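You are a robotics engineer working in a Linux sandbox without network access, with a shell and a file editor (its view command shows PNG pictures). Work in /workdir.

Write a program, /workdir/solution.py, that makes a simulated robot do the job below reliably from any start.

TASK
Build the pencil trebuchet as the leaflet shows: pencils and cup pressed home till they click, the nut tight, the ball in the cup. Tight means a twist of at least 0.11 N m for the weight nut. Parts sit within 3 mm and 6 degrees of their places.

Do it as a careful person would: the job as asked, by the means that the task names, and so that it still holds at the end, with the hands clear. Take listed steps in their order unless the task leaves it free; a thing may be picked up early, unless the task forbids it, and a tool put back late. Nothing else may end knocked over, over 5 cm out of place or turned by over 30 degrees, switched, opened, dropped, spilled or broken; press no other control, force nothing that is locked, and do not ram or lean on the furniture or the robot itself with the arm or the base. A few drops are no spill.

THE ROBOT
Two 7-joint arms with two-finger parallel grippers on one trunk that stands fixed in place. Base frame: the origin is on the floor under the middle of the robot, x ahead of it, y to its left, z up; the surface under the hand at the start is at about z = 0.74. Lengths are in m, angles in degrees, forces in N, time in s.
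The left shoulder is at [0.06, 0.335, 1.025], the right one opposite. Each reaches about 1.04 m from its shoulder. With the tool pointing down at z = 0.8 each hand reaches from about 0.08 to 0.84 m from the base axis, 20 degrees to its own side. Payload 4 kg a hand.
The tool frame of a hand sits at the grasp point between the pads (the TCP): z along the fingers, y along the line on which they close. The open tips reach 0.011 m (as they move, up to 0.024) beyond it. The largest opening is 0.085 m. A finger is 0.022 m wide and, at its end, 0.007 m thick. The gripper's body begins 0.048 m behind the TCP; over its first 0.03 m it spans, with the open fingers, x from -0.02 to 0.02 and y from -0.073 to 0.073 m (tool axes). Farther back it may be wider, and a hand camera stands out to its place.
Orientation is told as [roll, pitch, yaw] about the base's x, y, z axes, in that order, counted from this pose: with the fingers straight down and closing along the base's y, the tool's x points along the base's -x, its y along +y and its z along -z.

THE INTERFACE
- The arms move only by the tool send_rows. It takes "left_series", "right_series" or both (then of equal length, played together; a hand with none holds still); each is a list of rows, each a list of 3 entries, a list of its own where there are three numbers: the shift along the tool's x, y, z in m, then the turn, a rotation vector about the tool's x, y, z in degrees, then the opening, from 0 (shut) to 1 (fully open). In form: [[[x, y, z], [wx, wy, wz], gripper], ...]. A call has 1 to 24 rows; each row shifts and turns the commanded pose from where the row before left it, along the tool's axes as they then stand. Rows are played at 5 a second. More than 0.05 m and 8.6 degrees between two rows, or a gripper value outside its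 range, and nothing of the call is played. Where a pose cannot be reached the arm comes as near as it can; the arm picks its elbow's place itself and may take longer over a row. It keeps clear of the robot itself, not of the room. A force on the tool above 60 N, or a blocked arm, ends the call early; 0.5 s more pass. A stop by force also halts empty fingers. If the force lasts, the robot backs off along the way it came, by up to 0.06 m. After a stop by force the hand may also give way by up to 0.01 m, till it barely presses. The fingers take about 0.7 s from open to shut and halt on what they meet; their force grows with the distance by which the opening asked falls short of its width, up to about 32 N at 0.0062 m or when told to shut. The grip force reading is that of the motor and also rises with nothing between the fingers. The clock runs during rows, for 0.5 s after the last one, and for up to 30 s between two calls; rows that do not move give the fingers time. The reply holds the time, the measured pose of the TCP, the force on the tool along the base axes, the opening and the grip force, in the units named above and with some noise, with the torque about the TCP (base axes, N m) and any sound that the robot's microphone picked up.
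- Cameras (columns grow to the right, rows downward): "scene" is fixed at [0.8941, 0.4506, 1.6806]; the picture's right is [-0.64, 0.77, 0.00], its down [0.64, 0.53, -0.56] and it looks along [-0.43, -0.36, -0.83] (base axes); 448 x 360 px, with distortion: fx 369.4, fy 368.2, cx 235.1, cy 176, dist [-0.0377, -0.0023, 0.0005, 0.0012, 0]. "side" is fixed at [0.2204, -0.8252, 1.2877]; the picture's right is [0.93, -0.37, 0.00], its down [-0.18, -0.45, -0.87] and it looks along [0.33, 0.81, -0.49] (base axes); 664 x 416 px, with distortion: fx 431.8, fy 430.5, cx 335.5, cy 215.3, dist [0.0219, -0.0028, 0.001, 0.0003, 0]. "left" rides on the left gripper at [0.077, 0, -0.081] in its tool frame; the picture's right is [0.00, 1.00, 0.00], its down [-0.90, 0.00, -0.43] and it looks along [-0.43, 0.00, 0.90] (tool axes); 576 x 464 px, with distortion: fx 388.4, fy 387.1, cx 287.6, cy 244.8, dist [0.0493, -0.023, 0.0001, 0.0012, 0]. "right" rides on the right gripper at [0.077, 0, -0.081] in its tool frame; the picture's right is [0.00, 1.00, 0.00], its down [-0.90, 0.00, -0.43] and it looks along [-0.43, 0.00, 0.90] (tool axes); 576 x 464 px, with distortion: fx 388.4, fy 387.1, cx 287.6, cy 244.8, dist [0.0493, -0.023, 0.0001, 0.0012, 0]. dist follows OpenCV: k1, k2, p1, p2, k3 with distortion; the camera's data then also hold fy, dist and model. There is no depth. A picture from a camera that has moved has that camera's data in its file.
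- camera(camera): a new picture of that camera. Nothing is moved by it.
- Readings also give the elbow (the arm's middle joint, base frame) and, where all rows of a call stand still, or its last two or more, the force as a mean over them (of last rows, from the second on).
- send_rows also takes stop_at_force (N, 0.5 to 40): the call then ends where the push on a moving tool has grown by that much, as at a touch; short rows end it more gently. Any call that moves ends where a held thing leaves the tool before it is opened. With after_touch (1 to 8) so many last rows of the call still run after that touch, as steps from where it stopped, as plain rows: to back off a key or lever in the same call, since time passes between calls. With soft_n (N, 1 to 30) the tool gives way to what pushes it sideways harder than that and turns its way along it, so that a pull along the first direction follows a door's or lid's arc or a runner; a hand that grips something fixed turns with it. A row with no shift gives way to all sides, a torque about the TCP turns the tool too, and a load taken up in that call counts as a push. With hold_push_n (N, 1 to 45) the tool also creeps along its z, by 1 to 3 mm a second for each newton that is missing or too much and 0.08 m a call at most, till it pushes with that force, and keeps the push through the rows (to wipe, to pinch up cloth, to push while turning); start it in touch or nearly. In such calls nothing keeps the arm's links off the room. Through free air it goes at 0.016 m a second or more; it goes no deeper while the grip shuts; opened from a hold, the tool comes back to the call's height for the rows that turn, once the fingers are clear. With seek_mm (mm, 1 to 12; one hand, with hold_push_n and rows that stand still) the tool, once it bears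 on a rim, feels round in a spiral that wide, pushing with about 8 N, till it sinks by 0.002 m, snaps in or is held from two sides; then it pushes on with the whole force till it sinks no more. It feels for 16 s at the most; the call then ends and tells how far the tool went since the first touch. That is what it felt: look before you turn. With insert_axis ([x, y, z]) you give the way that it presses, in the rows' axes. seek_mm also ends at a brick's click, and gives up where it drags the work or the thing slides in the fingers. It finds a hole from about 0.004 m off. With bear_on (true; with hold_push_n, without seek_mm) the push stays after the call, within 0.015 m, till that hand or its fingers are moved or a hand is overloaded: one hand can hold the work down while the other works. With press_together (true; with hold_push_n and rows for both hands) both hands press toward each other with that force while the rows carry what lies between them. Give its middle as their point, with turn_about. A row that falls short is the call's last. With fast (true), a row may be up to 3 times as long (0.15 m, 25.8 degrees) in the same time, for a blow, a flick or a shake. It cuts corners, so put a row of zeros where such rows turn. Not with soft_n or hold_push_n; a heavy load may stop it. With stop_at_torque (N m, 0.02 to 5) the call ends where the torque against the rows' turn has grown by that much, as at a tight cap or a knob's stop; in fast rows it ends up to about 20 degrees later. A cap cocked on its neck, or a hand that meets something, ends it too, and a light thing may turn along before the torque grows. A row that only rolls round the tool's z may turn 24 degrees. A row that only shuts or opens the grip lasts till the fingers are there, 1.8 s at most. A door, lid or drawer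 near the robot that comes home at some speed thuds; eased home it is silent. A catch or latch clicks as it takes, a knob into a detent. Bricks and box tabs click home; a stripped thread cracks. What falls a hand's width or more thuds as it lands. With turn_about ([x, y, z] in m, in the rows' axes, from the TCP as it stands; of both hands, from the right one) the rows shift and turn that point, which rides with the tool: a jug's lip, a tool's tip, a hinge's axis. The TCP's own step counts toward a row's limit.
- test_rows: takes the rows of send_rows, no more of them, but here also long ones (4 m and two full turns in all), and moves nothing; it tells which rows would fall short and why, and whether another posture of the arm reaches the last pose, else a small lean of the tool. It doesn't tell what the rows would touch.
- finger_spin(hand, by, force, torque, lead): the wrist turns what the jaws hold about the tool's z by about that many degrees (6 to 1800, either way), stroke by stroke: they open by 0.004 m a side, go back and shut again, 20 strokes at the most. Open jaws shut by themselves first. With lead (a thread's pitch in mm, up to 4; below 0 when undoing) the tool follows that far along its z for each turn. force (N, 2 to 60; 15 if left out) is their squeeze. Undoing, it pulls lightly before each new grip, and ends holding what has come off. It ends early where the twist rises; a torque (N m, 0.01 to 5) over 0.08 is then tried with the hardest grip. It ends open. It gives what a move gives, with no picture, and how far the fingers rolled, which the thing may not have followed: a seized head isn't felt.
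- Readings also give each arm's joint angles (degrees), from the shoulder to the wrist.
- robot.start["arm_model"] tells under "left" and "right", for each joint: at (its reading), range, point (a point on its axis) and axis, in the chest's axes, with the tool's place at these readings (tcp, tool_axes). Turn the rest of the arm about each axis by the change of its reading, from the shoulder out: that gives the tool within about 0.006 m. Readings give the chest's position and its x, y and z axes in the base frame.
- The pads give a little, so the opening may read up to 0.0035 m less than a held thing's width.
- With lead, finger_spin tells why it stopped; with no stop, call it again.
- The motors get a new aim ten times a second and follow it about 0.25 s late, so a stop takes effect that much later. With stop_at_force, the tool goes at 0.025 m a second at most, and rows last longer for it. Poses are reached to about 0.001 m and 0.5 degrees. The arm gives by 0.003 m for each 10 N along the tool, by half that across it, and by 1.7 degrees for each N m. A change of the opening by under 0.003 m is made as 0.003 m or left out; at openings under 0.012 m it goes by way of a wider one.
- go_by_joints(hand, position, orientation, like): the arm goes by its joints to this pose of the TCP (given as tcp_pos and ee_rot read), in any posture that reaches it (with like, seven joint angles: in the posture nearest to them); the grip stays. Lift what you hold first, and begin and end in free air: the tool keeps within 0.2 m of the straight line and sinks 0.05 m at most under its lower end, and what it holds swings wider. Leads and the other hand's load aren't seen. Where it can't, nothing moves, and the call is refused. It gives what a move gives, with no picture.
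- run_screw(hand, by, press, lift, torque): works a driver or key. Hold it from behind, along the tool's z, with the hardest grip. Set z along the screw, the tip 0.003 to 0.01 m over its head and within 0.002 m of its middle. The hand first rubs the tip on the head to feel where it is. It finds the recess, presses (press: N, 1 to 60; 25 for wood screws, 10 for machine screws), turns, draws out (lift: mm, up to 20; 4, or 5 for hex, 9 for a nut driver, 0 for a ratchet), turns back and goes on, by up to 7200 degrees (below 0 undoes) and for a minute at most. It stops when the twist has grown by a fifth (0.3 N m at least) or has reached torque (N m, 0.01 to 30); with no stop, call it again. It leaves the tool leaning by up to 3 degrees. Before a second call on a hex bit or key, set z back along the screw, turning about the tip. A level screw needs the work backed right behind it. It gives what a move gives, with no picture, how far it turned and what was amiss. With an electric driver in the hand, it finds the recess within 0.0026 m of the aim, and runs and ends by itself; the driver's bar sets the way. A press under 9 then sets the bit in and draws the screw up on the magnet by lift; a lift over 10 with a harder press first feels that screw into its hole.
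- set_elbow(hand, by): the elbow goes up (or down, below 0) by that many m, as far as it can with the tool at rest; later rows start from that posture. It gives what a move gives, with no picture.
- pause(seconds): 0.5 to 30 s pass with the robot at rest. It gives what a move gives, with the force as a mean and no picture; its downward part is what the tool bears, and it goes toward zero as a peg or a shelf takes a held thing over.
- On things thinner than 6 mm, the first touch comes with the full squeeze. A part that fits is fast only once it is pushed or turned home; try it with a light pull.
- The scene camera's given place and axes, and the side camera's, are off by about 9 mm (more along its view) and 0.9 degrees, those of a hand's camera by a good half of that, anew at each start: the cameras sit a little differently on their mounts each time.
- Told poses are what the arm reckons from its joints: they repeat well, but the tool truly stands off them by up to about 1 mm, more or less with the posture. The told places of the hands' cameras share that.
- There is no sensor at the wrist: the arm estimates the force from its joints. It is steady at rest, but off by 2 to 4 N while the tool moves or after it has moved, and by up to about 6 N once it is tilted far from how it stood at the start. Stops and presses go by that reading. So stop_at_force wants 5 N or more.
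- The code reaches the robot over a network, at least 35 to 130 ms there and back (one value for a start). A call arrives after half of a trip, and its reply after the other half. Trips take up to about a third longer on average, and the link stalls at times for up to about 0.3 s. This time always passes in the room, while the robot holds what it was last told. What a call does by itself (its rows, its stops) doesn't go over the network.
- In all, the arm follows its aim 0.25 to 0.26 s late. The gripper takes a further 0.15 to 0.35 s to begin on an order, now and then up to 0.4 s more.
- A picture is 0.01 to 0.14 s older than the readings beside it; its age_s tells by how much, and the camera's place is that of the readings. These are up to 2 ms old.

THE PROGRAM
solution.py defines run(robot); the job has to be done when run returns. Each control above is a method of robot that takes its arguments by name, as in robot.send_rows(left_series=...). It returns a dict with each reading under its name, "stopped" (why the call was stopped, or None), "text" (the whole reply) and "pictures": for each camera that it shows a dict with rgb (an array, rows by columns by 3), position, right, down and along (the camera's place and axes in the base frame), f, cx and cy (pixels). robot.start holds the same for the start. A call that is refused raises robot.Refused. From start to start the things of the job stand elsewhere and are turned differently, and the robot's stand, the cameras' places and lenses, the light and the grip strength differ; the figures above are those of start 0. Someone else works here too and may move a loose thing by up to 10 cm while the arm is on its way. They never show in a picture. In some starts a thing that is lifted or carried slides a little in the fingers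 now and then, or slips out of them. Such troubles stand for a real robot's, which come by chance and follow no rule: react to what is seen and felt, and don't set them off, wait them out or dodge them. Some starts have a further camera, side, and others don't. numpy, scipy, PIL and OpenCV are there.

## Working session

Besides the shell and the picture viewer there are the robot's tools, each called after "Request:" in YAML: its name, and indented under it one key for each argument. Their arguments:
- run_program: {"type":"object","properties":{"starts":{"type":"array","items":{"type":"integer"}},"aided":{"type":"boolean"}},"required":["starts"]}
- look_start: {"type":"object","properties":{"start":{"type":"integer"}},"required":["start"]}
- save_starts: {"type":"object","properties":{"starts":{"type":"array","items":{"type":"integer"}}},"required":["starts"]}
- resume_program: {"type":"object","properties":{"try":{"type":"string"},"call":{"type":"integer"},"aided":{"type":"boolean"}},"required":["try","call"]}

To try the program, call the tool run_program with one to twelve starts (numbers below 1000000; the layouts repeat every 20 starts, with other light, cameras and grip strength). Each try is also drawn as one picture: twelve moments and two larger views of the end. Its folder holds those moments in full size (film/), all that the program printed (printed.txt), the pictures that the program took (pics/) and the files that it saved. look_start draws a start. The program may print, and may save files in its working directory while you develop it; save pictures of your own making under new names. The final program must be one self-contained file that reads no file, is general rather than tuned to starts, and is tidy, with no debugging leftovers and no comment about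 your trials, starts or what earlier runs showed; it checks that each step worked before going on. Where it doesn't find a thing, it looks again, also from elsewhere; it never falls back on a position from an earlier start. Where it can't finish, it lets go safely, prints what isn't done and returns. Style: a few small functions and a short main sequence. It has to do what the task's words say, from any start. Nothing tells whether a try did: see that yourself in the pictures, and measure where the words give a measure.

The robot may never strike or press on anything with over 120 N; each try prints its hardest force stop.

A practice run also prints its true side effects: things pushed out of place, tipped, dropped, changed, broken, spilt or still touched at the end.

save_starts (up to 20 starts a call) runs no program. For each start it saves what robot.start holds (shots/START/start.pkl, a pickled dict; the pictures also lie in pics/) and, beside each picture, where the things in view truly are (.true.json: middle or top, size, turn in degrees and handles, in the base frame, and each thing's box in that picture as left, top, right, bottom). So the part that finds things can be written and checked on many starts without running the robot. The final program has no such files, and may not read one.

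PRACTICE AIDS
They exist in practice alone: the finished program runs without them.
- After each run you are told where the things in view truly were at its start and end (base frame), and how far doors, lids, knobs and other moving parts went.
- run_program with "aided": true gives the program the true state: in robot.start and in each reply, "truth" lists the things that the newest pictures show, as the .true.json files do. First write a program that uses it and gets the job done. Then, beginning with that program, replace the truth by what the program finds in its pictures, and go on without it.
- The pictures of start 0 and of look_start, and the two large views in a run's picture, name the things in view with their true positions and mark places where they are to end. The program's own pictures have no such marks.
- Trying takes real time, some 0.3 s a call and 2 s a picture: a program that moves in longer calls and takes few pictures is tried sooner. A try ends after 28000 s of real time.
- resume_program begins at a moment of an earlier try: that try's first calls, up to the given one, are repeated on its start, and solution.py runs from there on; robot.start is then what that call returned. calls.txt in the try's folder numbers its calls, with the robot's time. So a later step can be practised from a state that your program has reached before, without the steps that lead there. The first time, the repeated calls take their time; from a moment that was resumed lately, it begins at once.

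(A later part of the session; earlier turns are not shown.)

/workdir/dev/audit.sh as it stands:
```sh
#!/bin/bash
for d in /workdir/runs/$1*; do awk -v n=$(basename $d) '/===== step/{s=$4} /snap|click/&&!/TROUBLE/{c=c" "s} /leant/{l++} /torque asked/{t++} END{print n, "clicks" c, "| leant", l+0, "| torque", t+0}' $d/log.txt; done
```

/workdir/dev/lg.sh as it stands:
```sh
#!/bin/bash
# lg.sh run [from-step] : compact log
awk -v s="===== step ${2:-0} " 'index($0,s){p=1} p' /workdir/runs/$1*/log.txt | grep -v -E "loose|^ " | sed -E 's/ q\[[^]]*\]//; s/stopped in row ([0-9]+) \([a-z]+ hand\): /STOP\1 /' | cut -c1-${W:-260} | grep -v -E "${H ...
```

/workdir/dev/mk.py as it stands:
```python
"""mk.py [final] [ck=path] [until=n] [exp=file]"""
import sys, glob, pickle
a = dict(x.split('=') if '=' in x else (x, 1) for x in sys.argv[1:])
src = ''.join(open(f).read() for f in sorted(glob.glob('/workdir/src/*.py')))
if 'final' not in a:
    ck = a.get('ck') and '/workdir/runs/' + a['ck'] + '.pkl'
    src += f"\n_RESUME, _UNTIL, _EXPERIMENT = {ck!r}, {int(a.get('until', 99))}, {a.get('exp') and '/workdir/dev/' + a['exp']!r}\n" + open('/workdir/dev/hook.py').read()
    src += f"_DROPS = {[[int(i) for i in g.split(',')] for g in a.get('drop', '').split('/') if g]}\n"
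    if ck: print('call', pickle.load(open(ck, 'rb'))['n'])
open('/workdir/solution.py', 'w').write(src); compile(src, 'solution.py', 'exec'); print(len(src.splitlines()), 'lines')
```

View /workdir/runs/055_start30710/film.png

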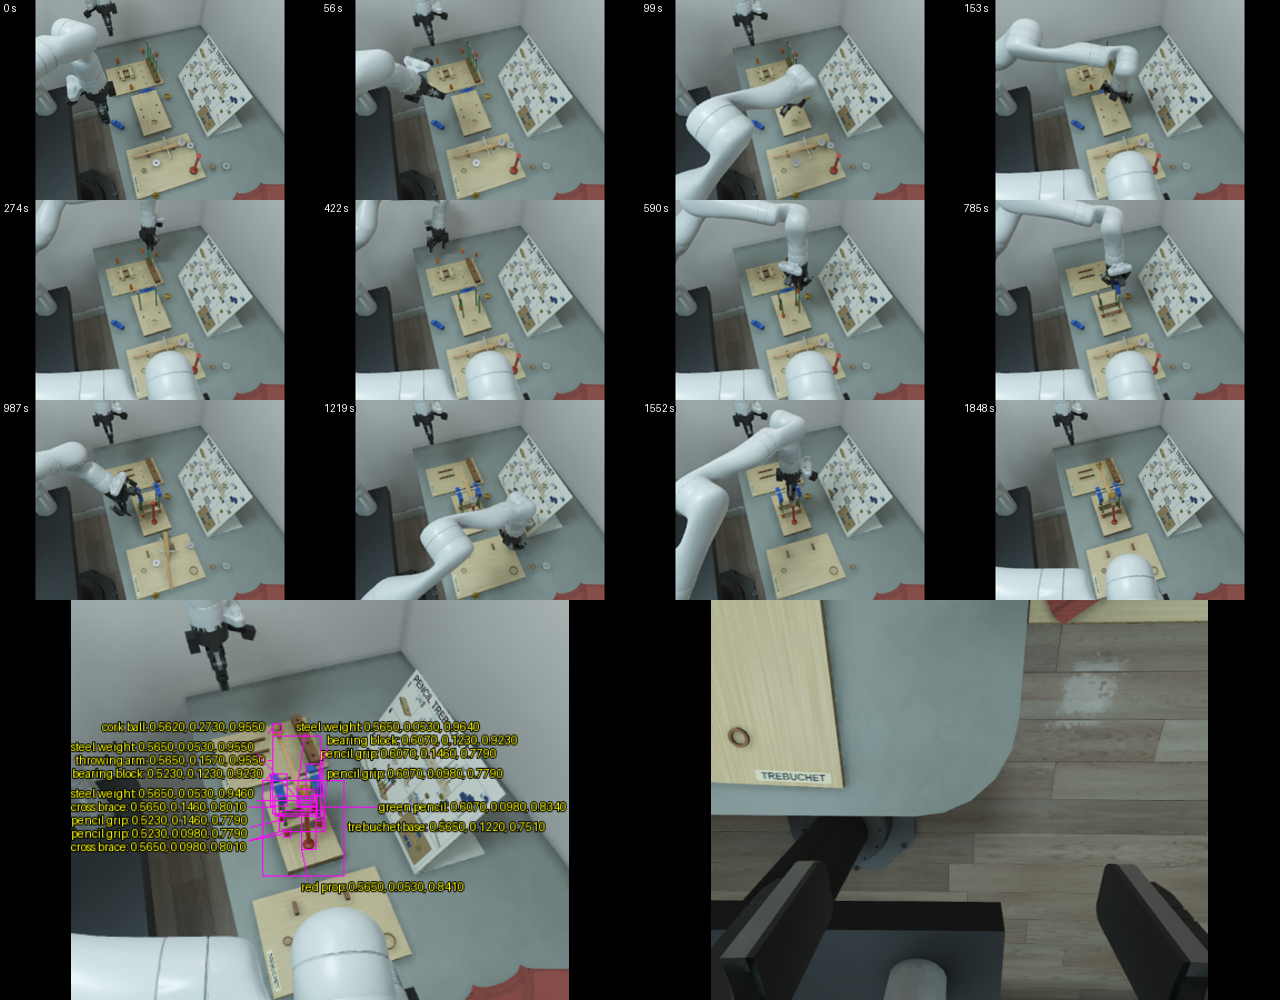

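```bash
cd /workdir/dev; for s in 30407 30609 30912; do echo "== $s"; n=$(grep -n "missed the weight" ../runs/054_start$s/log.txt | head -1 | cut -d: -f1); sed -n "$((n-19)),$((n+22))p" ../runs/054_start$s/log.txt | sed -E 's/ q\[[^]]*\]//' | grep -v -E "set_|send [lr]([2-9]|[0-9][0-9]+) \[" | cut -c1-170; done
```

```text
== 30407
[645] locate 0645_r weight 1 merit 0.76 at [406. -442.9 744.5] d [-0.1 -0.1 0. ] rot [-0. 0. 0.2] 
[650] send r9 force=8 [405.8 -442.4 764.6] r[0. -0.1 -170.7] F[-1.2 -0.2 0.5] w41.2 g0.1 | 
[651] send r1 [405.7 -442.3 764.7] r[0.4 0.2 -170.7] F[-0.6 -0.2 0.3] w0.0 g16.4 | 
[652] send r1 [405.7 -442.3 764.7] r[0.4 0.2 -170.7] F[-0.5 -0.1 0.4] w0.0 g16.1 | 
[653] send r1 [405.7 -442.3 764.7] r[0.4 0.2 -170.7] F[-0.6 -0.2 0.4] w41.6 g0.1 | 
[654] send r1 [405.7 -442.3 764.7] r[0.4 0.2 -170.7] F[-0.5 -0.2 0.3] w41.6 g0.0 | 
[655] send r1 [405.7 -442.3 764.7] r[0.4 0.2 -170.7] F[-0.6 -0.1 0.3] w0.0 g23.7 | 
[656] send r1 [405.7 -442.3 764.7] r[0.4 0.2 -170.7] F[-0.5 -0.2 0.4] w0.0 g23.6 | 
[657] send r1 [405.7 -442.3 764.7] r[0.4 0.2 -170.7] F[-0.5 -0.1 0.4] w41.2 g0.1 | 
[658] send r1 [405.7 -442.3 764.7] r[0.4 0.2 -170.7] F[-0.6 -0.2 0.3] w41.2 g0.1 | 
[659] send r1 [405.7 -442.3 764.7] r[0.4 0.2 -170.7] F[-0.5 -0.2 0.4] w0.0 g17.1 | 
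[660] send r1 [405.7 -442.3 764.7] r[0.4 0.2 -170.7] F[-0.5 -0.1 0.3] w0.0 g17.7 | 
[661] send r1 [405.7 -442.3 764.7] r[0.4 0.2 -170.7] F[-0.6 -0.2 0.3] w41.6 g0.1 | 
[662] send r1 [405.7 -442.3 764.7] r[0.4 0.2 -170.7] F[-0.6 -0.2 0.3] w41.6 g0.0 | 
[662] TROUBLE the fingers missed the weight
[663] send r1 [405.7 -442.3 764.7] r[0.4 0.2 -170.7] F[-0.6 -0.2 0.4] w51.5 g0.0 | 
[664] send r1 [405.7 -442.3 764.7] r[0.4 0.2 -170.7] F[-0.5 -0.2 0.4] w51.5 g0.1 | 
[668] send r1 [395.2 -454.5 818. ] r[-15.7 0.4 150. ] F[-0.5 0. -0.8] w85.1 g0.1 | 
[681] examine weight False [406. -442.9 744.5] z-axis [0.1 0. 100. ] 
[699] examine weight True [472.5 -432.3 744.5] z-axis [-0.2 0.1 100. ] 
[703] locate 0703_r weight 1 merit 0.74 at [472.3 -432.3 744.6] d [-0.2 0. 0. ] rot [-0. 0. 0.2] 
== 30609
[620] locate 0620_r weight 1 merit 0.74 at [570.4 -128.8 744.6] d [0.1 0.3 0. ] rot [0. 0. 0.1] 
[625] send r9 force=8 [569.5 -129.1 764.6] r[0.3 -0.4 123.6] F[-2.9 -0.7 2.3] w41.2 g0.0 | 
[626] send r1 [569.5 -129. 764.7] r[0.3 -0.3 123.6] F[-1.3 -0.7 2.3] w0.0 g15.5 | 
[627] send r1 [569.6 -129. 764.8] r[0.3 -0.3 123.6] F[-1.3 -0.6 2.2] w0.0 g15.0 | 
[628] send r1 [569.5 -129.1 764.8] r[0.3 -0.3 123.6] F[-1.1 -0.8 2.4] w41.2 g0.0 | 
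[629] send r1 [569.5 -129.1 764.9] r[0.3 -0.3 123.6] F[-1.2 -0.8 2.4] w41.2 g0.0 | 
[630] send r1 [569.5 -129.1 764.8] r[0.3 -0.3 123.6] F[-2. 0.1 3.1] w0.0 g15.7 | 
[631] send r1 [569.5 -129.1 764.8] r[0.3 -0.3 123.6] F[-2.1 0.1 3. ] w0.0 g15.5 | 
[632] send r1 [569.3 -129.2 765.1] r[0.4 -0.3 123.6] F[-2.2 0.3 2.7] w41.2 g0.0 | 
[633] send r1 [569.3 -129.2 765.1] r[0.3 -0.3 123.6] F[-2.1 0.3 2.7] w41.2 g0.0 | 
[634] send r1 [569.3 -129.3 765.1] r[0.4 -0.3 123.6] F[-1.2 0.5 2.7] w0.0 g15.2 | 
[635] send r1 [569.3 -129.2 765.1] r[0.4 -0.3 123.6] F[-1.3 0.4 2.7] w0.0 g15.6 | 
[636] send r1 [569.3 -129.2 765.1] r[0.4 -0.3 123.6] F[-1.5 0.4 2.8] w41.6 g0.1 | 
[637] send r1 [569.3 -129.2 765.1] r[0.3 -0.3 123.6] F[-1.4 0.4 2.8] w41.6 g0.0 | 
[637] TROUBLE the fingers missed the weight
[638] send r1 [569.3 -129.2 765.1] r[0.3 -0.3 123.6] F[-1.6 0.4 2.7] w51.6 g0.1 | 
[639] send r1 [569.3 -129.2 765.1] r[0.3 -0.3 123.6] F[-1.5 0.4 2.7] w51.6 g0.0 | 
[643] send r1 [580.6 -111. 819.8] r[15.2 -0.5 150.3] F[-0.5 -0.4 1.5] w85.2 g0.1 | 
[657] examine weight False [570.4 -128.8 744.6] z-axis [-0.2 -0.1 100. ] 
[667] send l1 [571.7 -17.8 822.7] r[15.8 -0.1 149.6] F[-0.6 -1.7 1.2] w85.2 g0.1 | 
== 30912
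[727] examine weight True [346.8 -106.3 744.4] z-axis [-0.2 0.1 100. ] 
[732] locate 0732_r weight 1 merit 0.78 at [347. -106.5 744.4] d [0.2 -0.2 0. ] rot [0. 0. 0.1] 
[735] send r9 force=8 [346.5 -106.9 764.8] r[0. 0.1 145.8] F[1.1 -1.1 4.1] w41.1 g0.1 | 
[736] send r1 [346.7 -106.6 764.9] r[0. 0.1 145.8] F[1. -1.2 3.5] w0.0 g14.9 | 
[737] send r1 [346.7 -106.6 764.9] r[0. 0.1 145.8] F[1. -1.2 3.4] w0.0 g13.9 | 
[738] send r1 [346.7 -106.5 764.9] r[0. 0.1 145.8] F[1. -1.2 3.5] w41.7 g0.0 | 
[739] send r1 [346.7 -106.6 764.9] r[0. 0.1 145.8] F[1. -1.2 3.5] w41.7 g0.1 | 
[740] send r1 [346.7 -106.6 764.9] r[0. 0.1 145.8] F[1. -1.2 3.5] w0.0 g19.3 | 
[741] send r1 [346.7 -106.5 764.9] r[0. 0.1 145.8] F[1. -1.2 3.5] w0.0 g19.3 | 
[742] send r1 [346.7 -106.5 764.9] r[0. 0.1 145.8] F[1. -1.2 3.5] w41.7 g0.3 | 
[743] send r1 [346.7 -106.6 764.9] r[0. 0.1 145.8] F[1. -1.2 3.5] w41.7 g0.0 | 
[744] send r1 [346.7 -106.6 764.9] r[0. 0.1 145.8] F[1. -1.2 3.5] w0.0 g20.5 | 
[745] send r1 [346.7 -106.6 764.9] r[0. 0.1 145.8] F[1. -1.2 3.5] w0.0 g20.7 | 
[746] send r1 [346.7 -106.6 764.9] r[0. 0.1 145.8] F[1. -1.3 3.5] w42.0 g0.0 | 
[747] send r1 [346.7 -106.6 764.9] r[0. 0.1 145.8] F[1. -1.2 3.5] w42.0 g0.2 | 
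[747] TROUBLE the fingers missed the weight
[748] send r1 [346.7 -106.6 764.9] r[0. 0.1 145.8] F[1. -1.2 3.5] w52.0 g0.0 | 
[749] send r1 [346.7 -106.5 764.9] r[0. 0.1 145.8] F[1. -1.3 3.5] w52.0 g0.0 | 
[753] send r1 [334.3 -83.1 818.7] r[14.8 0.1 -150.1] F[0.3 -1.4 2.9] w84.8 g0.1 | 
[764] examine weight False [347. -106.5 744.4] z-axis [-0.2 0.1 100. ] 
[773] send l1 [363.6 -30.3 824.2] r[-15.2 0.7 89.5] F[1.2 -0.1 -0.1] w85.2 g0.0 | 
[784] examine weight True [384.3 -34.6 744.5] z-axis [-0.2 0.2 100. ] 
[792] locate 0792_r weight 1 merit 0.74 at [384.1 -34.3 744.5] d [-0.2 0.3 0. ] rot [-0. -0. 0.2] 
```

```bash
cd /workdir/dev; python3 mk.py drop=13/0,1,2,3,8,9,10,11,12
```

```text
1707 lines
```

Request:
run_program:
  starts: [40000,40101,40202,40303,40404,40505,40607,40709,40813,40914,41015,41117]

```text
start 40000: the program ran to its end; ended at 1958 s after 1144 calls; force stops 0; side effects: tb ball on the floor; picture: runs/056_start40000/film.png
truly, at the start (base frame, m): trebuchet base middle [0.521, 0.041, 0.751], turned -89.0 degrees; pencil grip middle [0.389, 0.226, 0.766], turned -56.0 degrees; pencil grip middle [0.34, 0.142, 0.757], turned 161.0 degrees; pencil grip middle [0.316, 0.202, 0.757], turned 176.0 degrees; pencil grip middle [0.48, 0.436, 0.757], turned 170.0 degrees; cross brace middle [0.488, 0.328, 0.762], turned 0.0 degrees; bearing block middle [0.652, 0.129, 0.759], turned 4.0 degrees; cross brace middle [0.433, 0.328, 0.762], turned 0.0 degrees; bearing block middle [0.397, -0.06, 0.759], turned 68.0 degrees; red prop middle [0.61, -0.323, 0.835], turned -90.0 degrees; throwing arm middle [0.496, -0.193, 0.79], turned 0.0 degrees; steel weight middle [0.403, -0.407, 0.744], turned 69.0 degrees; steel weight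 middle [0.615, -0.155, 0.753], turned 89.0 degrees; steel weight middle [0.329, -0.051, 0.744], turned -77.0 degrees; cork ball middle [0.41, 0.063, 0.751], turned 79.0 degrees; green pencil middle [0.615, 0.376, 0.838], turned -90.0 degrees
truly, at the end (base frame, m): trebuchet base middle [0.521, 0.041, 0.751], turned -89.0 degrees; pencil grip middle [0.563, 0.066, 0.779], turned -71.0 degrees; pencil grip middle [0.48, 0.015, 0.779], turned 179.0 degrees; pencil grip middle [0.564, 0.017, 0.779], turned -167.0 degrees; pencil grip middle [0.479, 0.063, 0.779], turned 125.0 degrees; cross brace middle [0.521, 0.017, 0.801], turned 92.0 degrees; bearing block middle [0.564, 0.042, 0.923], turned -88.0 degrees; cross brace middle [0.521, 0.065, 0.801], turned 91.0 degrees; bearing block middle [0.479, 0.039, 0.923], turned 92.0 degrees; red prop middle [0.523, -0.029, 0.841], turned -61.0 degrees; throwing arm middle [0.52, 0.075, 0.956], turned -88.0 degrees; steel weight middle [0.524, -0.029, 0.964], turned 116.0 degrees; steel weight middle [0.523, -0.029, 0.946], turned 101.0 degrees; steel weight middle [0.524, -0.029, 0.955], turned -56.0 degrees; cork ball middle [0.656, -1.076, 0.011], turned -168.0 degrees; green pencil middle [0.564, 0.017, 0.834], turned -133.0 degrees
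While trying to fit the block: dropped on purpose.
While trying to fit the arm: dropped on purpose.
While trying to fit the ball: a part slipped in the fingers.
While trying to fit the ball: list index out of range.
While trying to fit the ball: list index out of range.
While trying to fit the ball: list index out of range.
While trying to fit the ball: list index out of range.
While trying to fit the ball: list index out of range.
While trying to fit the ball: list index out of range.
While trying to fit the ball: list index out of range.
While trying to fit the ball: list index out of range.
While trying to fit the ball: list index out of range.
While trying to fit the ball: list index out of range.
While trying to fit the ball: list index out of range.
Not done: fit the ball, centre the arm.
step 21 calls 1144 t 1958.4 cpu 231

start 40101: the program ran to its end; ended at 2100 s after 1178 calls; force stops 0; side effects: none; picture: runs/056_start40101/film.png
truly, at the start (base frame, m): trebuchet base middle [0.493, -0.014, 0.751], turned -90.0 degrees; pencil grip middle [0.609, 0.286, 0.748], turned 91.0 degrees; pencil grip middle [0.598, 0.114, 0.757], turned 41.0 degrees; pencil grip middle [0.525, 0.22, 0.766], turned -115.0 degrees; pencil grip middle [0.308, -0.055, 0.757], turned -62.0 degrees; cross brace middle [0.425, 0.302, 0.762], turned 1.0 degrees; bearing block middle [0.37, 0.069, 0.759], turned -39.0 degrees; cross brace middle [0.37, 0.301, 0.762], turned 1.0 degrees; bearing block middle [0.329, 0.396, 0.766], turned 73.0 degrees; red prop middle [0.56, -0.373, 0.835], turned -90.0 degrees; throwing arm middle [0.446, -0.243, 0.79], turned 0.0 degrees; steel weight middle [0.412, -0.207, 0.753], turned -123.0 degrees; steel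 weight middle [0.337, -0.468, 0.744], turned 100.0 degrees; steel weight middle [0.582, -0.468, 0.744], turned -12.0 degrees; cork ball middle [0.368, -0.143, 0.751], turned 58.0 degrees; green pencil middle [0.551, 0.351, 0.838], turned -89.0 degrees
truly, at the end (base frame, m): trebuchet base middle [0.493, -0.014, 0.751], turned -90.0 degrees; pencil grip middle [0.535, -0.038, 0.779], turned -135.0 degrees; pencil grip middle [0.451, 0.011, 0.779], turned 28.0 degrees; pencil grip middle [0.451, -0.037, 0.779], turned -135.0 degrees; pencil grip middle [0.535, 0.011, 0.779], turned -10.0 degrees; cross brace middle [0.492, -0.037, 0.801], turned 89.0 degrees; bearing block middle [0.535, -0.013, 0.923], turned -90.0 degrees; cross brace middle [0.493, 0.011, 0.801], turned 89.0 degrees; bearing block middle [0.45, -0.013, 0.923], turned -90.0 degrees; red prop middle [0.492, -0.083, 0.841], turned -60.0 degrees; throwing arm middle [0.493, 0.021, 0.956], turned -90.0 degrees; steel weight middle [0.492, -0.082, 0.955], turned -116.0 degrees; steel weight middle [0.493, -0.082, 0.964], turned 145.0 degrees; steel weight middle [0.492, -0.083, 0.946], turned 31.0 degrees; cork ball middle [0.491, 0.135, 0.955], turned 86.0 degrees; green pencil middle [0.535, -0.038, 0.834], turned -136.0 degrees
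While trying to fit the grip: the left arm has no way to where it should go.
While trying to fit the grip: a part slipped in the fingers.
While trying to fit the brace: dropped on purpose.
While trying to fit the arm: dropped on purpose.
While trying to fit the weight: a part slipped in the fingers.
While trying to fit the nut: the fingers missed the nut.
The trebuchet is built.
step 21 calls 1178 t 2099.8 cpu 226

start 40202: the program ran to its end; ended at 951 s after 642 calls; force stops 0; side effects: none; picture: runs/056_start40202/film.png
truly, at the start (base frame, m): trebuchet base middle [0.415, 0.022, 0.751], turned -90.0 degrees; pencil grip middle [0.565, 0.296, 0.757], turned 90.0 degrees; pencil grip middle [0.528, 0.123, 0.757], turned -48.0 degrees; pencil grip middle [0.517, 0.004, 0.757], turned -30.0 degrees; pencil grip middle [0.595, 0.379, 0.757], turned 33.0 degrees; cross brace middle [0.388, 0.328, 0.762], turned 0.0 degrees; bearing block middle [0.439, 0.441, 0.749], turned 10.0 degrees; cross brace middle [0.333, 0.328, 0.762], turned 0.0 degrees; bearing block middle [0.254, 0.232, 0.768], turned -49.0 degrees; red prop middle [0.502, -0.304, 0.835], turned -88.0 degrees; throwing arm middle [0.384, -0.177, 0.79], turned 2.0 degrees; steel weight middle [0.308, -0.07, 0.744], turned 83.0 degrees; steel weight middle [0.547, -0.217, 0.75], turned 131.0 degrees; steel weight middle [0.254, -0.426, 0.744], turned -45.0 degrees; cork ball middle [0.233, -0.02, 0.751], turned 115.0 degrees; green pencil middle [0.515, 0.376, 0.838], turned -90.0 degrees
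truly, at the end (base frame, m): trebuchet base middle [0.415, 0.022, 0.751], turned -90.0 degrees; pencil grip middle [0.373, -0.002, 0.779], turned 19.0 degrees; pencil grip middle [0.457, 0.047, 0.779], turned -27.0 degrees; pencil grip middle [0.457, -0.002, 0.779], turned -34.0 degrees; pencil grip middle [0.374, 0.046, 0.779], turned -34.0 degrees; cross brace middle [0.415, -0.002, 0.801], turned 90.0 degrees; bearing block middle [0.439, 0.441, 0.749], turned 10.0 degrees; cross brace middle [0.416, 0.046, 0.801], turned 90.0 degrees; bearing block middle [0.295, 0.145, 0.749], turned -56.0 degrees; red prop middle [0.502, -0.304, 0.835], turned -88.0 degrees; throwing arm middle [0.384, -0.177, 0.79], turned 2.0 degrees; steel weight middle [0.308, -0.07, 0.744], turned 83.0 degrees; steel weight middle [0.547, -0.217, 0.75], turned 131.0 degrees; steel weight middle [0.254, -0.426, 0.744], turned -45.0 degrees; cork ball middle [0.233, -0.02, 0.751], turned 115.0 degrees; green pencil middle [0.457, -0.002, 0.834], turned -135.0 degrees
While trying to fit the block: dropped on purpose.
While trying to fit the block: the block cannot be reached.
While trying to fit the block: the block cannot be reached.
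While trying to fit the block: the block cannot be reached.
While trying to fit the block: the block cannot be reached.
While trying to fit the block: the block cannot be reached.
While trying to fit the block: the block cannot be reached.
While trying to fit the block: the block cannot be reached.
While trying to fit the block: the block cannot be reached.
While trying to fit the block: the block cannot be reached.
While trying to fit the block: the block cannot be reached.
While trying to fit the block: the block cannot be reached.
Not done: fit the block, fit the block, fit the prop, fit the arm, fit the weight, fit the weight, fit the weight, fit the nut, fit the cup, fit the ball, centre the arm.
step 21 calls 642 t 950.9 cpu 142

start 40303: the program ran to its end; ended at 2625 s after 1563 calls; force stops 0; side effects: none; picture: runs/056_start40303/film.png
truly, at the start (base frame, m): trebuchet base middle [0.565, -0.028, 0.751], turned -90.0 degrees; pencil grip middle [0.534, 0.344, 0.766], turned 19.0 degrees; pencil grip middle [0.698, 0.305, 0.748], turned -92.0 degrees; pencil grip middle [0.42, 0.403, 0.757], turned -165.0 degrees; pencil grip middle [0.419, 0.136, 0.766], turned -5.0 degrees; cross brace middle [0.516, 0.264, 0.762], turned 3.0 degrees; bearing block middle [0.797, 0.284, 0.759], turned -123.0 degrees; cross brace middle [0.462, 0.261, 0.762], turned 3.0 degrees; bearing block middle [0.437, 0.068, 0.759], turned -165.0 degrees; red prop middle [0.66, -0.373, 0.835], turned -90.0 degrees; throwing arm middle [0.546, -0.243, 0.79], turned 0.0 degrees; steel weight middle [0.741, -0.345, 0.744], turned 180.0 degrees; steel weight middle [0.425, -0.055, 0.744], turned -177.0 degrees; steel weight middle [0.587, -0.294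, 0.753], turned -179.0 degrees; cork ball middle [0.792, -0.431, 0.751], turned -144.0 degrees; green pencil middle [0.641, 0.319, 0.838], turned -87.0 degrees
truly, at the end (base frame, m): trebuchet base middle [0.565, -0.028, 0.751], turned -90.0 degrees; pencil grip middle [0.523, -0.004, 0.779], turned -30.0 degrees; pencil grip middle [0.607, -0.053, 0.779], turned 110.0 degrees; pencil grip middle [0.523, -0.052, 0.779], turned 117.0 degrees; pencil grip middle [0.606, -0.004, 0.779], turned 2.0 degrees; cross brace middle [0.565, -0.004, 0.801], turned 89.0 degrees; bearing block middle [0.523, -0.028, 0.923], turned -90.0 degrees; cross brace middle [0.565, -0.052, 0.801], turned 90.0 degrees; bearing block middle [0.607, -0.028, 0.923], turned 91.0 degrees; red prop middle [0.565, -0.098, 0.841], turned -61.0 degrees; throwing arm middle [0.564, 0.006, 0.956], turned -90.0 degrees; steel weight middle [0.565, -0.098, 0.964], turned -159.0 degrees; steel weight middle [0.564, -0.097, 0.946], turned 167.0 degrees; steel weight middle [0.565, -0.098, 0.955], turned -156.0 degrees; cork ball middle [0.563, 0.122, 0.955], turned -113.0 degrees; green pencil middle [0.607, -0.052, 0.834], turned 79.0 degrees
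While trying to fit the pencil: dropped on purpose.
While trying to fit the pencil: the pencil did not go in.
While trying to fit the pencil: the pencil did not click.
While trying to fit the pencil: the pencil did not go in.
While trying to fit the pencil: the pencil did not go in.
While trying to fit the pencil: the pencil did not go in.
While trying to fit the pencil: the fingers missed the pencil.
While trying to fit the arm: dropped on purpose.
The trebuchet is built.
step 21 calls 1563 t 2624.7 cpu 310

start 40404: the program ran to its end; ended at 2087 s after 1199 calls; force stops 0; side effects: none; picture: runs/056_start40404/film.png
truly, at the start (base frame, m): trebuchet base middle [0.415, 0.072, 0.751], turned -90.0 degrees; pencil grip middle [0.263, 0.361, 0.766], turned -115.0 degrees; pencil grip middle [0.247, 0.44, 0.766], turned 102.0 degrees; pencil grip middle [0.255, 0.055, 0.757], turned -110.0 degrees; pencil grip middle [0.652, 0.439, 0.757], turned 163.0 degrees; cross brace middle [0.369, 0.377, 0.762], turned 2.0 degrees; bearing block middle [0.234, 0.218, 0.766], turned 82.0 degrees; cross brace middle [0.314, 0.375, 0.762], turned 2.0 degrees; bearing block middle [0.31, 0.158, 0.759], turned -75.0 degrees; red prop middle [0.51, -0.273, 0.835], turned -90.0 degrees; throwing arm middle [0.396, -0.143, 0.79], turned 0.0 degrees; steel weight middle [0.482, -0.1, 0.753], turned 41.0 degrees; steel weight middle [0.444, -0.237, 0.753], turned 76.0 degrees; steel weight middle [0.391, -0.382, 0.744], turned -37.0 degrees; cork ball middle [0.217, -0.017, 0.751], turned -154.0 degrees; green pencil middle [0.494, 0.431, 0.838], turned -88.0 degrees
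truly, at the end (base frame, m): trebuchet base middle [0.415, 0.072, 0.751], turned -90.0 degrees; pencil grip middle [0.457, 0.048, 0.779], turned -160.0 degrees; pencil grip middle [0.374, 0.048, 0.779], turned 19.0 degrees; pencil grip middle [0.373, 0.096, 0.779], turned -153.0 degrees; pencil grip middle [0.457, 0.096, 0.779], turned 95.0 degrees; cross brace middle [0.415, 0.048, 0.801], turned 89.0 degrees; bearing block middle [0.457, 0.073, 0.923], turned 90.0 degrees; cross brace middle [0.414, 0.096, 0.801], turned -90.0 degrees; bearing block middle [0.373, 0.072, 0.923], turned -90.0 degrees; red prop middle [0.416, 0.002, 0.841], turned -59.0 degrees; throwing arm middle [0.415, 0.107, 0.955], turned -90.0 degrees; steel weight middle [0.415, 0.004, 0.946], turned 37.0 degrees; steel weight middle [0.415, 0.003, 0.955], turned 100.0 degrees; steel weight middle [0.415, 0.003, 0.964], turned 7.0 degrees; cork ball middle [0.413, 0.223, 0.955], turned -110.0 degrees; green pencil middle [0.457, 0.048, 0.834], turned -136.0 degrees
While trying to fit the block: dropped on purpose.
While trying to fit the arm: dropped on purpose.
While trying to fit the cup: the cup is not where it was.
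The trebuchet is built.
step 21 calls 1199 t 2087.2 cpu 213

start 40505: the program ran to its end; ended at 1920 s after 1090 calls; force stops 0; side effects: none; picture: runs/056_start40505/film.png
truly, at the start (base frame, m): trebuchet base middle [0.419, 0.064, 0.751], turned -92.0 degrees; pencil grip middle [0.59, 0.306, 0.757], turned 148.0 degrees; pencil grip middle [0.495, 0.22, 0.757], turned 152.0 degrees; pencil grip middle [0.262, 0.18, 0.757], turned -9.0 degrees; pencil grip middle [0.556, 0.031, 0.757], turned -131.0 degrees; cross brace middle [0.388, 0.378, 0.762], turned 0.0 degrees; bearing block middle [0.292, 0.107, 0.759], turned -106.0 degrees; cross brace middle [0.333, 0.378, 0.762], turned 0.0 degrees; bearing block middle [0.281, -0.042, 0.759], turned 8.0 degrees; red prop middle [0.51, -0.273, 0.835], turned -90.0 degrees; throwing arm middle [0.396, -0.143, 0.79], turned 0.0 degrees; steel weight middle [0.309, -0.104, 0.753], turned -13.0 degrees; steel weight middle [0.662, -0.226, 0.744], turned 93.0 degrees; steel weight middle [0.488, -0.221, 0.753], turned -31.0 degrees; cork ball middle [0.403, -0.403, 0.751], turned -169.0 degrees; green pencil middle [0.515, 0.426, 0.838], turned -90.0 degrees
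truly, at the end (base frame, m): trebuchet base middle [0.419, 0.064, 0.751], turned -92.0 degrees; pencil grip middle [0.376, 0.042, 0.779], turned 123.0 degrees; pencil grip middle [0.378, 0.09, 0.779], turned 158.0 degrees; pencil grip middle [0.46, 0.038, 0.779], turned 15.0 degrees; pencil grip middle [0.462, 0.087, 0.779], turned -125.0 degrees; cross brace middle [0.418, 0.04, 0.801], turned 88.0 degrees; bearing block middle [0.378, 0.066, 0.923], turned -92.0 degrees; cross brace middle [0.419, 0.088, 0.801], turned 88.0 degrees; bearing block middle [0.461, 0.063, 0.923], turned 88.0 degrees; red prop middle [0.417, -0.006, 0.841], turned -63.0 degrees; throwing arm middle [0.422, 0.099, 0.955], turned -92.0 degrees; steel weight middle [0.418, -0.005, 0.955], turned 9.0 degrees; steel weight middle [0.419, -0.005, 0.946], turned 126.0 degrees; steel weight middle [0.419, -0.005, 0.964], turned 1.0 degrees; cork ball middle [0.427, 0.215, 0.955], turned -79.0 degrees; green pencil middle [0.46, 0.039, 0.834], turned -137.0 degrees
While trying to fit the block: dropped on purpose.
While trying to fit the arm: dropped on purpose.
The trebuchet is built.
step 21 calls 1090 t 1919.5 cpu 231

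start 40607: the program ran to its end; ended at 1976 s after 1130 calls; force stops 0; side effects: none; picture: runs/056_start40607/film.png
truly, at the start (base frame, m): trebuchet base middle [0.565, 0.022, 0.751], turned -90.0 degrees; pencil grip middle [0.723, 0.118, 0.757], turned -47.0 degrees; pencil grip middle [0.679, 0.079, 0.757], turned -142.0 degrees; pencil grip middle [0.629, 0.34, 0.766], turned -153.0 degrees; pencil grip middle [0.692, 0.234, 0.766], turned 13.0 degrees; cross brace middle [0.538, 0.328, 0.762], turned 0.0 degrees; bearing block middle [0.408, 0.283, 0.768], turned 119.0 degrees; cross brace middle [0.483, 0.328, 0.762], turned 0.0 degrees; bearing block middle [0.527, 0.459, 0.759], turned -55.0 degrees; red prop middle [0.66, -0.323, 0.835], turned -90.0 degrees; throwing arm middle [0.546, -0.193, 0.79], turned 0.0 degrees; steel weight middle [0.702, -0.022, 0.744], turned 65.0 degrees; steel weight middle [0.406, -0.443, 0.744], turned -133.0 degrees; steel weight middle [0.405, -0.019, 0.744], turned -78.0 degrees; cork ball middle [0.586, -0.33, 0.76], turned -130.0 degrees; green pencil middle [0.665, 0.376, 0.838], turned -90.0 degrees
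truly, at the end (base frame, m): trebuchet base middle [0.513, 0.051, 0.751], turned -87.0 degrees; pencil grip middle [0.472, 0.025, 0.779], turned -61.0 degrees; pencil grip middle [0.553, 0.077, 0.779], turned -147.0 degrees; pencil grip middle [0.469, 0.073, 0.779], turned 166.0 degrees; pencil grip middle [0.556, 0.029, 0.779], turned 13.0 degrees; cross brace middle [0.512, 0.075, 0.801], turned 92.0 degrees; bearing block middle [0.47, 0.05, 0.923], turned 93.0 degrees; cross brace middle [0.515, 0.027, 0.801], turned 93.0 degrees; bearing block middle [0.555, 0.053, 0.923], turned -87.0 degrees; red prop middle [0.517, -0.019, 0.841], turned -57.0 degrees; throwing arm middle [0.511, 0.086, 0.956], turned -88.0 degrees; steel weight middle [0.515, -0.018, 0.955], turned 78.0 degrees; steel weight middle [0.515, -0.018, 0.964], turned -81.0 degrees; steel weight middle [0.515, -0.018, 0.946], turned -66.0 degrees; cork ball middle [0.508, 0.2, 0.955], turned 6.0 degrees; green pencil middle [0.556, 0.029, 0.834], turned -117.0 degrees
While trying to find the parts: the views of the base's holes do not agree.
While trying to fit the brace: dropped on purpose.
While trying to fit the arm: dropped on purpose.
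The trebuchet is built.
step 21 calls 1130 t 1976.0 cpu 202

start 40709: the program ran to its end; ended at 2122 s after 1291 calls; force stops 0; side effects: none; picture: runs/056_start40709/film.png
truly, at the start (base frame, m): trebuchet base middle [0.42, -0.067, 0.751], turned -89.0 degrees; pencil grip middle [0.274, 0.193, 0.766], turned 147.0 degrees; pencil grip middle [0.58, 0.206, 0.757], turned -85.0 degrees; pencil grip middle [0.558, 0.058, 0.757], turned 117.0 degrees; pencil grip middle [0.355, 0.354, 0.757], turned 4.0 degrees; cross brace middle [0.388, 0.228, 0.762], turned 0.0 degrees; bearing block middle [0.528, 0.337, 0.759], turned -174.0 degrees; cross brace middle [0.333, 0.228, 0.762], turned 0.0 degrees; bearing block middle [0.254, -0.151, 0.759], turned 99.0 degrees; red prop middle [0.5, -0.418, 0.835], turned -93.0 degrees; throwing arm middle [0.393, -0.282, 0.79], turned -3.0 degrees; steel weight middle [0.57, -0.129, 0.744], turned 8.0 degrees; steel weight middle [0.304, -0.284, 0.753], turned 87.0 degrees; steel weight middle [0.52, -0.534, 0.744], turned 16.0 degrees; cork ball middle [0.445, -0.372, 0.76], turned 7.0 degrees; green pencil middle [0.515, 0.276, 0.838], turned -90.0 degrees
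truly, at the end (base frame, m): trebuchet base middle [0.391, -0.074, 0.751], turned -89.0 degrees; pencil grip middle [0.433, -0.097, 0.779], turned 108.0 degrees; pencil grip middle [0.348, -0.051, 0.779], turned -133.0 degrees; pencil grip middle [0.432, -0.049, 0.779], turned 123.0 degrees; pencil grip middle [0.349, -0.099, 0.779], turned -15.0 degrees; cross brace middle [0.391, -0.098, 0.801], turned 91.0 degrees; bearing block middle [0.433, -0.072, 0.923], turned 92.0 degrees; cross brace middle [0.389, -0.05, 0.801], turned 91.0 degrees; bearing block middle [0.348, -0.075, 0.923], turned 92.0 degrees; red prop middle [0.392, -0.143, 0.841], turned -60.0 degrees; throwing arm middle [0.389, -0.039, 0.955], turned -88.0 degrees; steel weight middle [0.393, -0.143, 0.946], turned 10.0 degrees; steel weight middle [0.393, -0.143, 0.964], turned 105.0 degrees; steel weight middle [0.393, -0.143, 0.955], turned 73.0 degrees; cork ball middle [0.385, 0.075, 0.955], turned 69.0 degrees; green pencil middle [0.433, -0.097, 0.834], turned -29.0 degrees
While trying to find the parts: the views of the base's holes do not agree.
While trying to fit the pencil: dropped on purpose.
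While trying to fit the pencil: the pencil did not go in.
While trying to fit the pencil: the pencil did not go in.
While trying to fit the arm: dropped on purpose.
The trebuchet is built.
step 21 calls 1291 t 2121.5 cpu 245

start 40813: the program ran to its end; ended at 2081 s after 1203 calls; force stops 0; side effects: none; picture: runs/056_start40813/film.png
truly, at the start (base frame, m): trebuchet base middle [0.507, 0.089, 0.751], turned -88.0 degrees; pencil grip middle [0.637, 0.158, 0.757], turned 44.0 degrees; pencil grip middle [0.414, 0.253, 0.766], turned -95.0 degrees; pencil grip middle [0.404, 0.291, 0.766], turned 156.0 degrees; pencil grip middle [0.469, 0.293, 0.766], turned -46.0 degrees; cross brace middle [0.488, 0.378, 0.762], turned 0.0 degrees; bearing block middle [0.367, 0.191, 0.759], turned 143.0 degrees; cross brace middle [0.433, 0.378, 0.762], turned 0.0 degrees; bearing block middle [0.385, 0.01, 0.759], turned -86.0 degrees; red prop middle [0.61, -0.273, 0.835], turned -90.0 degrees; throwing arm middle [0.496, -0.143, 0.79], turned 0.0 degrees; steel weight middle [0.632, 0.099, 0.744], turned 122.0 degrees; steel weight middle [0.449, -0.335, 0.744], turned -5.0 degrees; steel weight middle [0.495, -0.427, 0.744], turned 172.0 degrees; cork ball middle [0.719, -0.25, 0.751], turned -137.0 degrees; green pencil middle [0.615, 0.426, 0.838], turned -90.0 degrees
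truly, at the end (base frame, m): trebuchet base middle [0.51, 0.091, 0.751], turned -87.0 degrees; pencil grip middle [0.55, 0.118, 0.779], turned 27.0 degrees; pencil grip middle [0.469, 0.065, 0.779], turned -92.0 degrees; pencil grip middle [0.553, 0.069, 0.779], turned -172.0 degrees; pencil grip middle [0.466, 0.113, 0.779], turned -71.0 degrees; cross brace middle [0.512, 0.068, 0.801], turned 93.0 degrees; bearing block middle [0.468, 0.09, 0.923], turned 93.0 degrees; cross brace middle [0.509, 0.116, 0.801], turned 93.0 degrees; bearing block middle [0.552, 0.094, 0.923], turned -87.0 degrees; red prop middle [0.514, 0.021, 0.841], turned 147.0 degrees; throwing arm middle [0.508, 0.126, 0.956], turned -87.0 degrees; steel weight middle [0.514, 0.022, 0.964], turned 105.0 degrees; steel weight middle [0.513, 0.022, 0.955], turned 38.0 degrees; steel weight middle [0.514, 0.022, 0.946], turned -144.0 degrees; cork ball middle [0.504, 0.243, 0.955], turned -83.0 degrees; green pencil middle [0.553, 0.07, 0.834], turned -132.0 degrees
While trying to fit the prop: dropped on purpose.
While trying to fit the prop: the left arm has no way to where it should go.
While trying to fit the arm: dropped on purpose.
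The trebuchet is built.
step 21 calls 1203 t 2080.7 cpu 257

start 40914: the program ran to its end; ended at 1810 s after 1067 calls; force stops 0; side effects: none; picture: runs/056_start40914/film.png
truly, at the start (base frame, m): trebuchet base middle [0.541, 0.015, 0.751], turned -91.0 degrees; pencil grip middle [0.435, 0.451, 0.757], turned 14.0 degrees; pencil grip middle [0.7, 0.007, 0.757], turned 107.0 degrees; pencil grip middle [0.469, 0.196, 0.766], turned 6.0 degrees; pencil grip middle [0.705, -0.073, 0.757], turned -34.0 degrees; cross brace middle [0.488, 0.328, 0.762], turned 0.0 degrees; bearing block middle [0.557, 0.482, 0.759], turned -106.0 degrees; cross brace middle [0.433, 0.328, 0.762], turned 0.0 degrees; bearing block middle [0.368, 0.112, 0.759], turned -150.0 degrees; red prop middle [0.609, -0.335, 0.835], turned -89.0 degrees; throwing arm middle [0.493, -0.207, 0.79], turned 1.0 degrees; steel weight middle [0.417, -0.32, 0.753], turned -149.0 degrees; steel weight middle [0.692, -0.188, 0.744], turned 71.0 degrees; steel weight middle [0.573, -0.153, 0.753], turned -40.0 degrees; cork ball middle [0.315, -0.278, 0.751], turned -102.0 degrees; green pencil middle [0.615, 0.376, 0.838], turned -90.0 degrees
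truly, at the end (base frame, m): trebuchet base middle [0.541, 0.015, 0.751], turned -91.0 degrees; pencil grip middle [0.499, 0.04, 0.779], turned -55.0 degrees; pencil grip middle [0.583, -0.009, 0.779], turned 91.0 degrees; pencil grip middle [0.584, 0.039, 0.779], turned -10.0 degrees; pencil grip middle [0.499, -0.009, 0.779], turned 47.0 degrees; cross brace middle [0.54, -0.009, 0.801], turned 90.0 degrees; bearing block middle [0.583, 0.015, 0.923], turned -90.0 degrees; cross brace middle [0.541, 0.04, 0.801], turned 90.0 degrees; bearing block middle [0.499, 0.015, 0.923], turned 90.0 degrees; red prop middle [0.541, -0.055, 0.841], turned -62.0 degrees; throwing arm middle [0.54, 0.05, 0.955], turned -90.0 degrees; steel weight middle [0.541, -0.054, 0.946], turned -113.0 degrees; steel weight middle [0.541, -0.055, 0.955], turned 91.0 degrees; steel weight middle [0.541, -0.054, 0.964], turned -51.0 degrees; cork ball middle [0.539, 0.166, 0.955], turned 64.0 degrees; green pencil middle [0.583, -0.009, 0.834], turned -121.0 degrees
While trying to fit the block: dropped on purpose.
While trying to fit the arm: dropped on purpose.
The trebuchet is built.
step 21 calls 1067 t 1810.3 cpu 202

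start 41015: the program ran to its end; ended at 2000 s after 1118 calls; force stops 0; side effects: none; picture: runs/056_start41015/film.png
truly, at the start (base frame, m): trebuchet base middle [0.465, 0.022, 0.751], turned -90.0 degrees; pencil grip middle [0.638, 0.207, 0.757], turned -143.0 degrees; pencil grip middle [0.377, 0.49, 0.757], turned 127.0 degrees; pencil grip middle [0.319, 0.161, 0.757], turned 74.0 degrees; pencil grip middle [0.576, -0.012, 0.757], turned 40.0 degrees; cross brace middle [0.438, 0.328, 0.762], turned 0.0 degrees; bearing block middle [0.46, 0.199, 0.768], turned 100.0 degrees; cross brace middle [0.383, 0.328, 0.762], turned 0.0 degrees; bearing block middle [0.312, -0.003, 0.759], turned 169.0 degrees; red prop middle [0.56, -0.318, 0.835], turned -89.0 degrees; throwing arm middle [0.445, -0.189, 0.79], turned 1.0 degrees; steel weight middle [0.33, -0.06, 0.744], turned 32.0 degrees; steel weight middle [0.572, -0.458, 0.744], turned 13.0 degrees; steel weight middle [0.294, -0.313, 0.751], turned -99.0 degrees; cork ball middle [0.34, -0.392, 0.751], turned -100.0 degrees; green pencil middle [0.565, 0.376, 0.838], turned -90.0 degrees
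truly, at the end (base frame, m): trebuchet base middle [0.465, 0.022, 0.751], turned -90.0 degrees; pencil grip middle [0.423, 0.046, 0.779], turned -177.0 degrees; pencil grip middle [0.423, -0.002, 0.779], turned 77.0 degrees; pencil grip middle [0.507, -0.002, 0.779], turned 53.0 degrees; pencil grip middle [0.507, 0.046, 0.779], turned 36.0 degrees; cross brace middle [0.465, -0.002, 0.801], turned 89.0 degrees; bearing block middle [0.507, 0.023, 0.923], turned 91.0 degrees; cross brace middle [0.465, 0.046, 0.801], turned 90.0 degrees; bearing block middle [0.422, 0.022, 0.923], turned 90.0 degrees; red prop middle [0.466, -0.048, 0.841], turned -60.0 degrees; throwing arm middle [0.465, 0.057, 0.955], turned -89.0 degrees; steel weight middle [0.467, -0.048, 0.955], turned 47.0 degrees; steel weight middle [0.467, -0.048, 0.946], turned 57.0 degrees; steel weight middle [0.467, -0.048, 0.964], turned 171.0 degrees; cork ball middle [0.461, 0.172, 0.955], turned 112.0 degrees; green pencil middle [0.507, -0.002, 0.834], turned -135.0 degrees
While trying to fit the brace: dropped on purpose.
While trying to fit the arm: dropped on purpose.
The trebuchet is built.
step 21 calls 1118 t 2000.4 cpu 367

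start 41117: the program ran to its end; ended at 2117 s after 1194 calls; force stops 0; side effects: none; picture: runs/056_start41117/film.png
truly, at the start (base frame, m): trebuchet base middle [0.415, 0.022, 0.751], turned -90.0 degrees; pencil grip middle [0.255, 0.225, 0.766], turned -103.0 degrees; pencil grip middle [0.243, 0.156, 0.757], turned -38.0 degrees; pencil grip middle [0.517, 0.021, 0.757], turned 74.0 degrees; pencil grip middle [0.451, 0.407, 0.766], turned 54.0 degrees; cross brace middle [0.388, 0.328, 0.762], turned 0.0 degrees; bearing block middle [0.297, 0.079, 0.759], turned -126.0 degrees; cross brace middle [0.333, 0.328, 0.762], turned 0.0 degrees; bearing block middle [0.541, 0.107, 0.759], turned -92.0 degrees; red prop middle [0.51, -0.323, 0.835], turned -90.0 degrees; throwing arm middle [0.396, -0.193, 0.79], turned 0.0 degrees; steel weight middle [0.297, -0.092, 0.744], turned -120.0 degrees; steel weight middle [0.624, -0.347, 0.744], turned 50.0 degrees; steel weight middle [0.331, -0.442, 0.744], turned -105.0 degrees; cork ball middle [0.437, -0.33, 0.76], turned 89.0 degrees; green pencil middle [0.515, 0.376, 0.838], turned -90.0 degrees
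truly, at the end (base frame, m): trebuchet base middle [0.427, 0.031, 0.751], turned -83.0 degrees; pencil grip middle [0.472, 0.013, 0.779], turned -152.0 degrees; pencil grip middle [0.466, 0.06, 0.779], turned -73.0 degrees; pencil grip middle [0.388, 0.003, 0.779], turned 100.0 degrees; pencil grip middle [0.383, 0.05, 0.779], turned -23.0 degrees; cross brace middle [0.43, 0.008, 0.801], turned 97.0 degrees; bearing block middle [0.386, 0.027, 0.923], turned -83.0 degrees; cross brace middle [0.424, 0.055, 0.801], turned 97.0 degrees; bearing block middle [0.469, 0.037, 0.923], turned -83.0 degrees; red prop middle [0.436, -0.038, 0.841], turned 74.0 degrees; throwing arm middle [0.422, 0.066, 0.956], turned -83.0 degrees; steel weight middle [0.435, -0.037, 0.964], turned -104.0 degrees; steel weight middle [0.435, -0.038, 0.946], turned 99.0 degrees; steel weight middle [0.435, -0.037, 0.955], turned -29.0 degrees; cork ball middle [0.41, 0.182, 0.955], turned 158.0 degrees; green pencil middle [0.471, 0.013, 0.834], turned -128.0 degrees
While trying to fit the prop: dropped on purpose.
While trying to fit the prop: the place for the prop was not to be seen.
While trying to fit the arm: dropped on purpose.
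The trebuchet is built.
step 21 calls 1194 t 2117.1 cpu 274
```

```bash
cd /workdir/dev; ./audit.sh 056; echo; W=230 ./lg.sh 056_start40202 10 | grep -v set_ | head -32; echo; W=230 ./lg.sh 056_start40000 19 | grep -v set_ | head -16
```

```text
056_start40000 clicks 0 1 2 3 18 | leant 0 | torque 2
056_start40101 clicks 0 1 2 3 18 | leant 0 | torque 2
056_start40202 clicks 0 1 2 3 | leant 0 | torque 0
056_start40303 clicks 0 1 2 3 18 | leant 0 | torque 2
056_start40404 clicks 0 1 2 3 18 | leant 0 | torque 2
056_start40505 clicks 0 1 2 3 18 | leant 0 | torque 2
056_start40607 clicks 0 1 2 3 18 | leant 0 | torque 2
056_start40709 clicks 0 1 2 3 18 | leant 0 | torque 2
056_start40813 clicks 0 1 2 3 18 | leant 0 | torque 2
056_start40914 clicks 0 1 2 3 18 | leant 0 | torque 2
056_start41015 clicks 0 1 2 3 18 | leant 0 | torque 2
056_start41117 clicks 0 1 2 3 18 | leant 0 | torque 2

[449] ===== step 10 fit the block cpu 106
[463] examine block True [253.9 231.8 768.9] z-axis [-0.1 0.1 100. ] 
[467] locate 0467_l block 1 merit 0.81 at [253.6 232.2 768.9] d [-0.4 0.5 0. ] rot [-0. 0. -0.] 
[471] send l9 force=8 [254. 231.9 781.2] r[-0.1 -15.3 131. ] F[-0.8 -0.9 0.9] w26.0 g0.1 | 
[476] paus conds=1 | 
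[476] TROUBLE dropped on purpose
[477] TROUBLE a part slipped in the fingers
[478] TROUBLE a part slipped in the fingers
[479] TROUBLE a part slipped in the fingers
[480] TROUBLE a part slipped in the fingers
[481] TROUBLE a part slipped in the fingers
[503] examine block True [294.8 145.1 749.1] z-axis [-83.5 -55. -0. ] 
[503] TROUBLE the block cannot be reached
[518] examine block True [294.7 145. 749.1] z-axis [-83.5 -55. -0. ] 
[518] TROUBLE the block cannot be reached
[531] examine block True [294.7 145. 749.1] z-axis [-83.4 -55.2 0. ] 
[531] TROUBLE the block cannot be reached
[545] examine block True [294.8 145.2 749.1] z-axis [-83.4 -55.2 -0.2] 
[545] TROUBLE the block cannot be reached
[558] examine block True [294.8 145.1 749.1] z-axis [-83.5 -55.1 -0. ] 
[558] TROUBLE the block cannot be reached
[572] examine block True [294.6 145. 749.1] z-axis [-83.5 -55.1 0.2] 
[572] TROUBLE the block cannot be reached
[585] examine block True [294.7 145. 749.1] z-axis [-83.5 -55. -0.2] 
[585] TROUBLE the block cannot be reached
[600] examine block True [294.8 145.1 749.1] z-axis [-83.4 -55.1 0. ] 
[600] TROUBLE the block cannot be reached
[613] examine block True [294.7 145.1 749.1] z-axis [-83.5 -55. 0. ] 
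[613] TROUBLE the block cannot be reached
[627] examine block True [294.7 145.2 749.1] z-axis [-83.5 -55. -0.2] 
[627] TROUBLE the block cannot be reached
[640] examine block True [294.5 145. 749.1] z-axis [-83.5 -55. 0.2] 

[957] ===== step 19 fit the ball cpu 214
[973] examine ball True [409.8 63.1 750.9] z-axis [0.1 -0. 100. ] 
[978] locate 0978_l ball 1 merit 0.69 at [409.8 63. 750.9] d [0. -0.1 0. ] rot [-0. 0. 0.] 
[982] send l9 force=8 [408.6 61.6 773.6] r[-0.4 -15.2 30.7] F[0.1 -0.6 0.5] w30.4 g0.1 | 
[988] follow 0988_l ball 1 merit 0.85 at [536.1 206.5 994.4] d [0.3 -0. -2.5] rot [-0. 0. 0.] 
[988] locate 0988_l cup 1 merit 0.82 at [515.7 189.7 945.3] d [0.1 0.2 0.1] rot [-0. -0. 0.] 
[989] send l7 [516.9 196. 1006.8] r[-0.6 -15.5 32.4] F[0.3 -0.9 0.2] w14.9 g0.1 | heard: thud / STOP3 the held thing left the tool; the commanded pose is now the measured one
[989] TROUBLE a part slipped in the fingers
[990] TROUBLE a part slipped in the fingers
[991] TROUBLE a part slipped in the fingers
[992] send l1 [516.9 196.1 1007. ] r[-0.6 -15.5 32.4] F[0.2 -0.5 0.2] w18.8 g0.1 | heard: thud
[992] TROUBLE a part slipped in the fingers
[993] TROUBLE a part slipped in the fingers
[994] TROUBLE a part slipped in the fingers
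[1142] ===== step 21 clear the hands cpu 231
```

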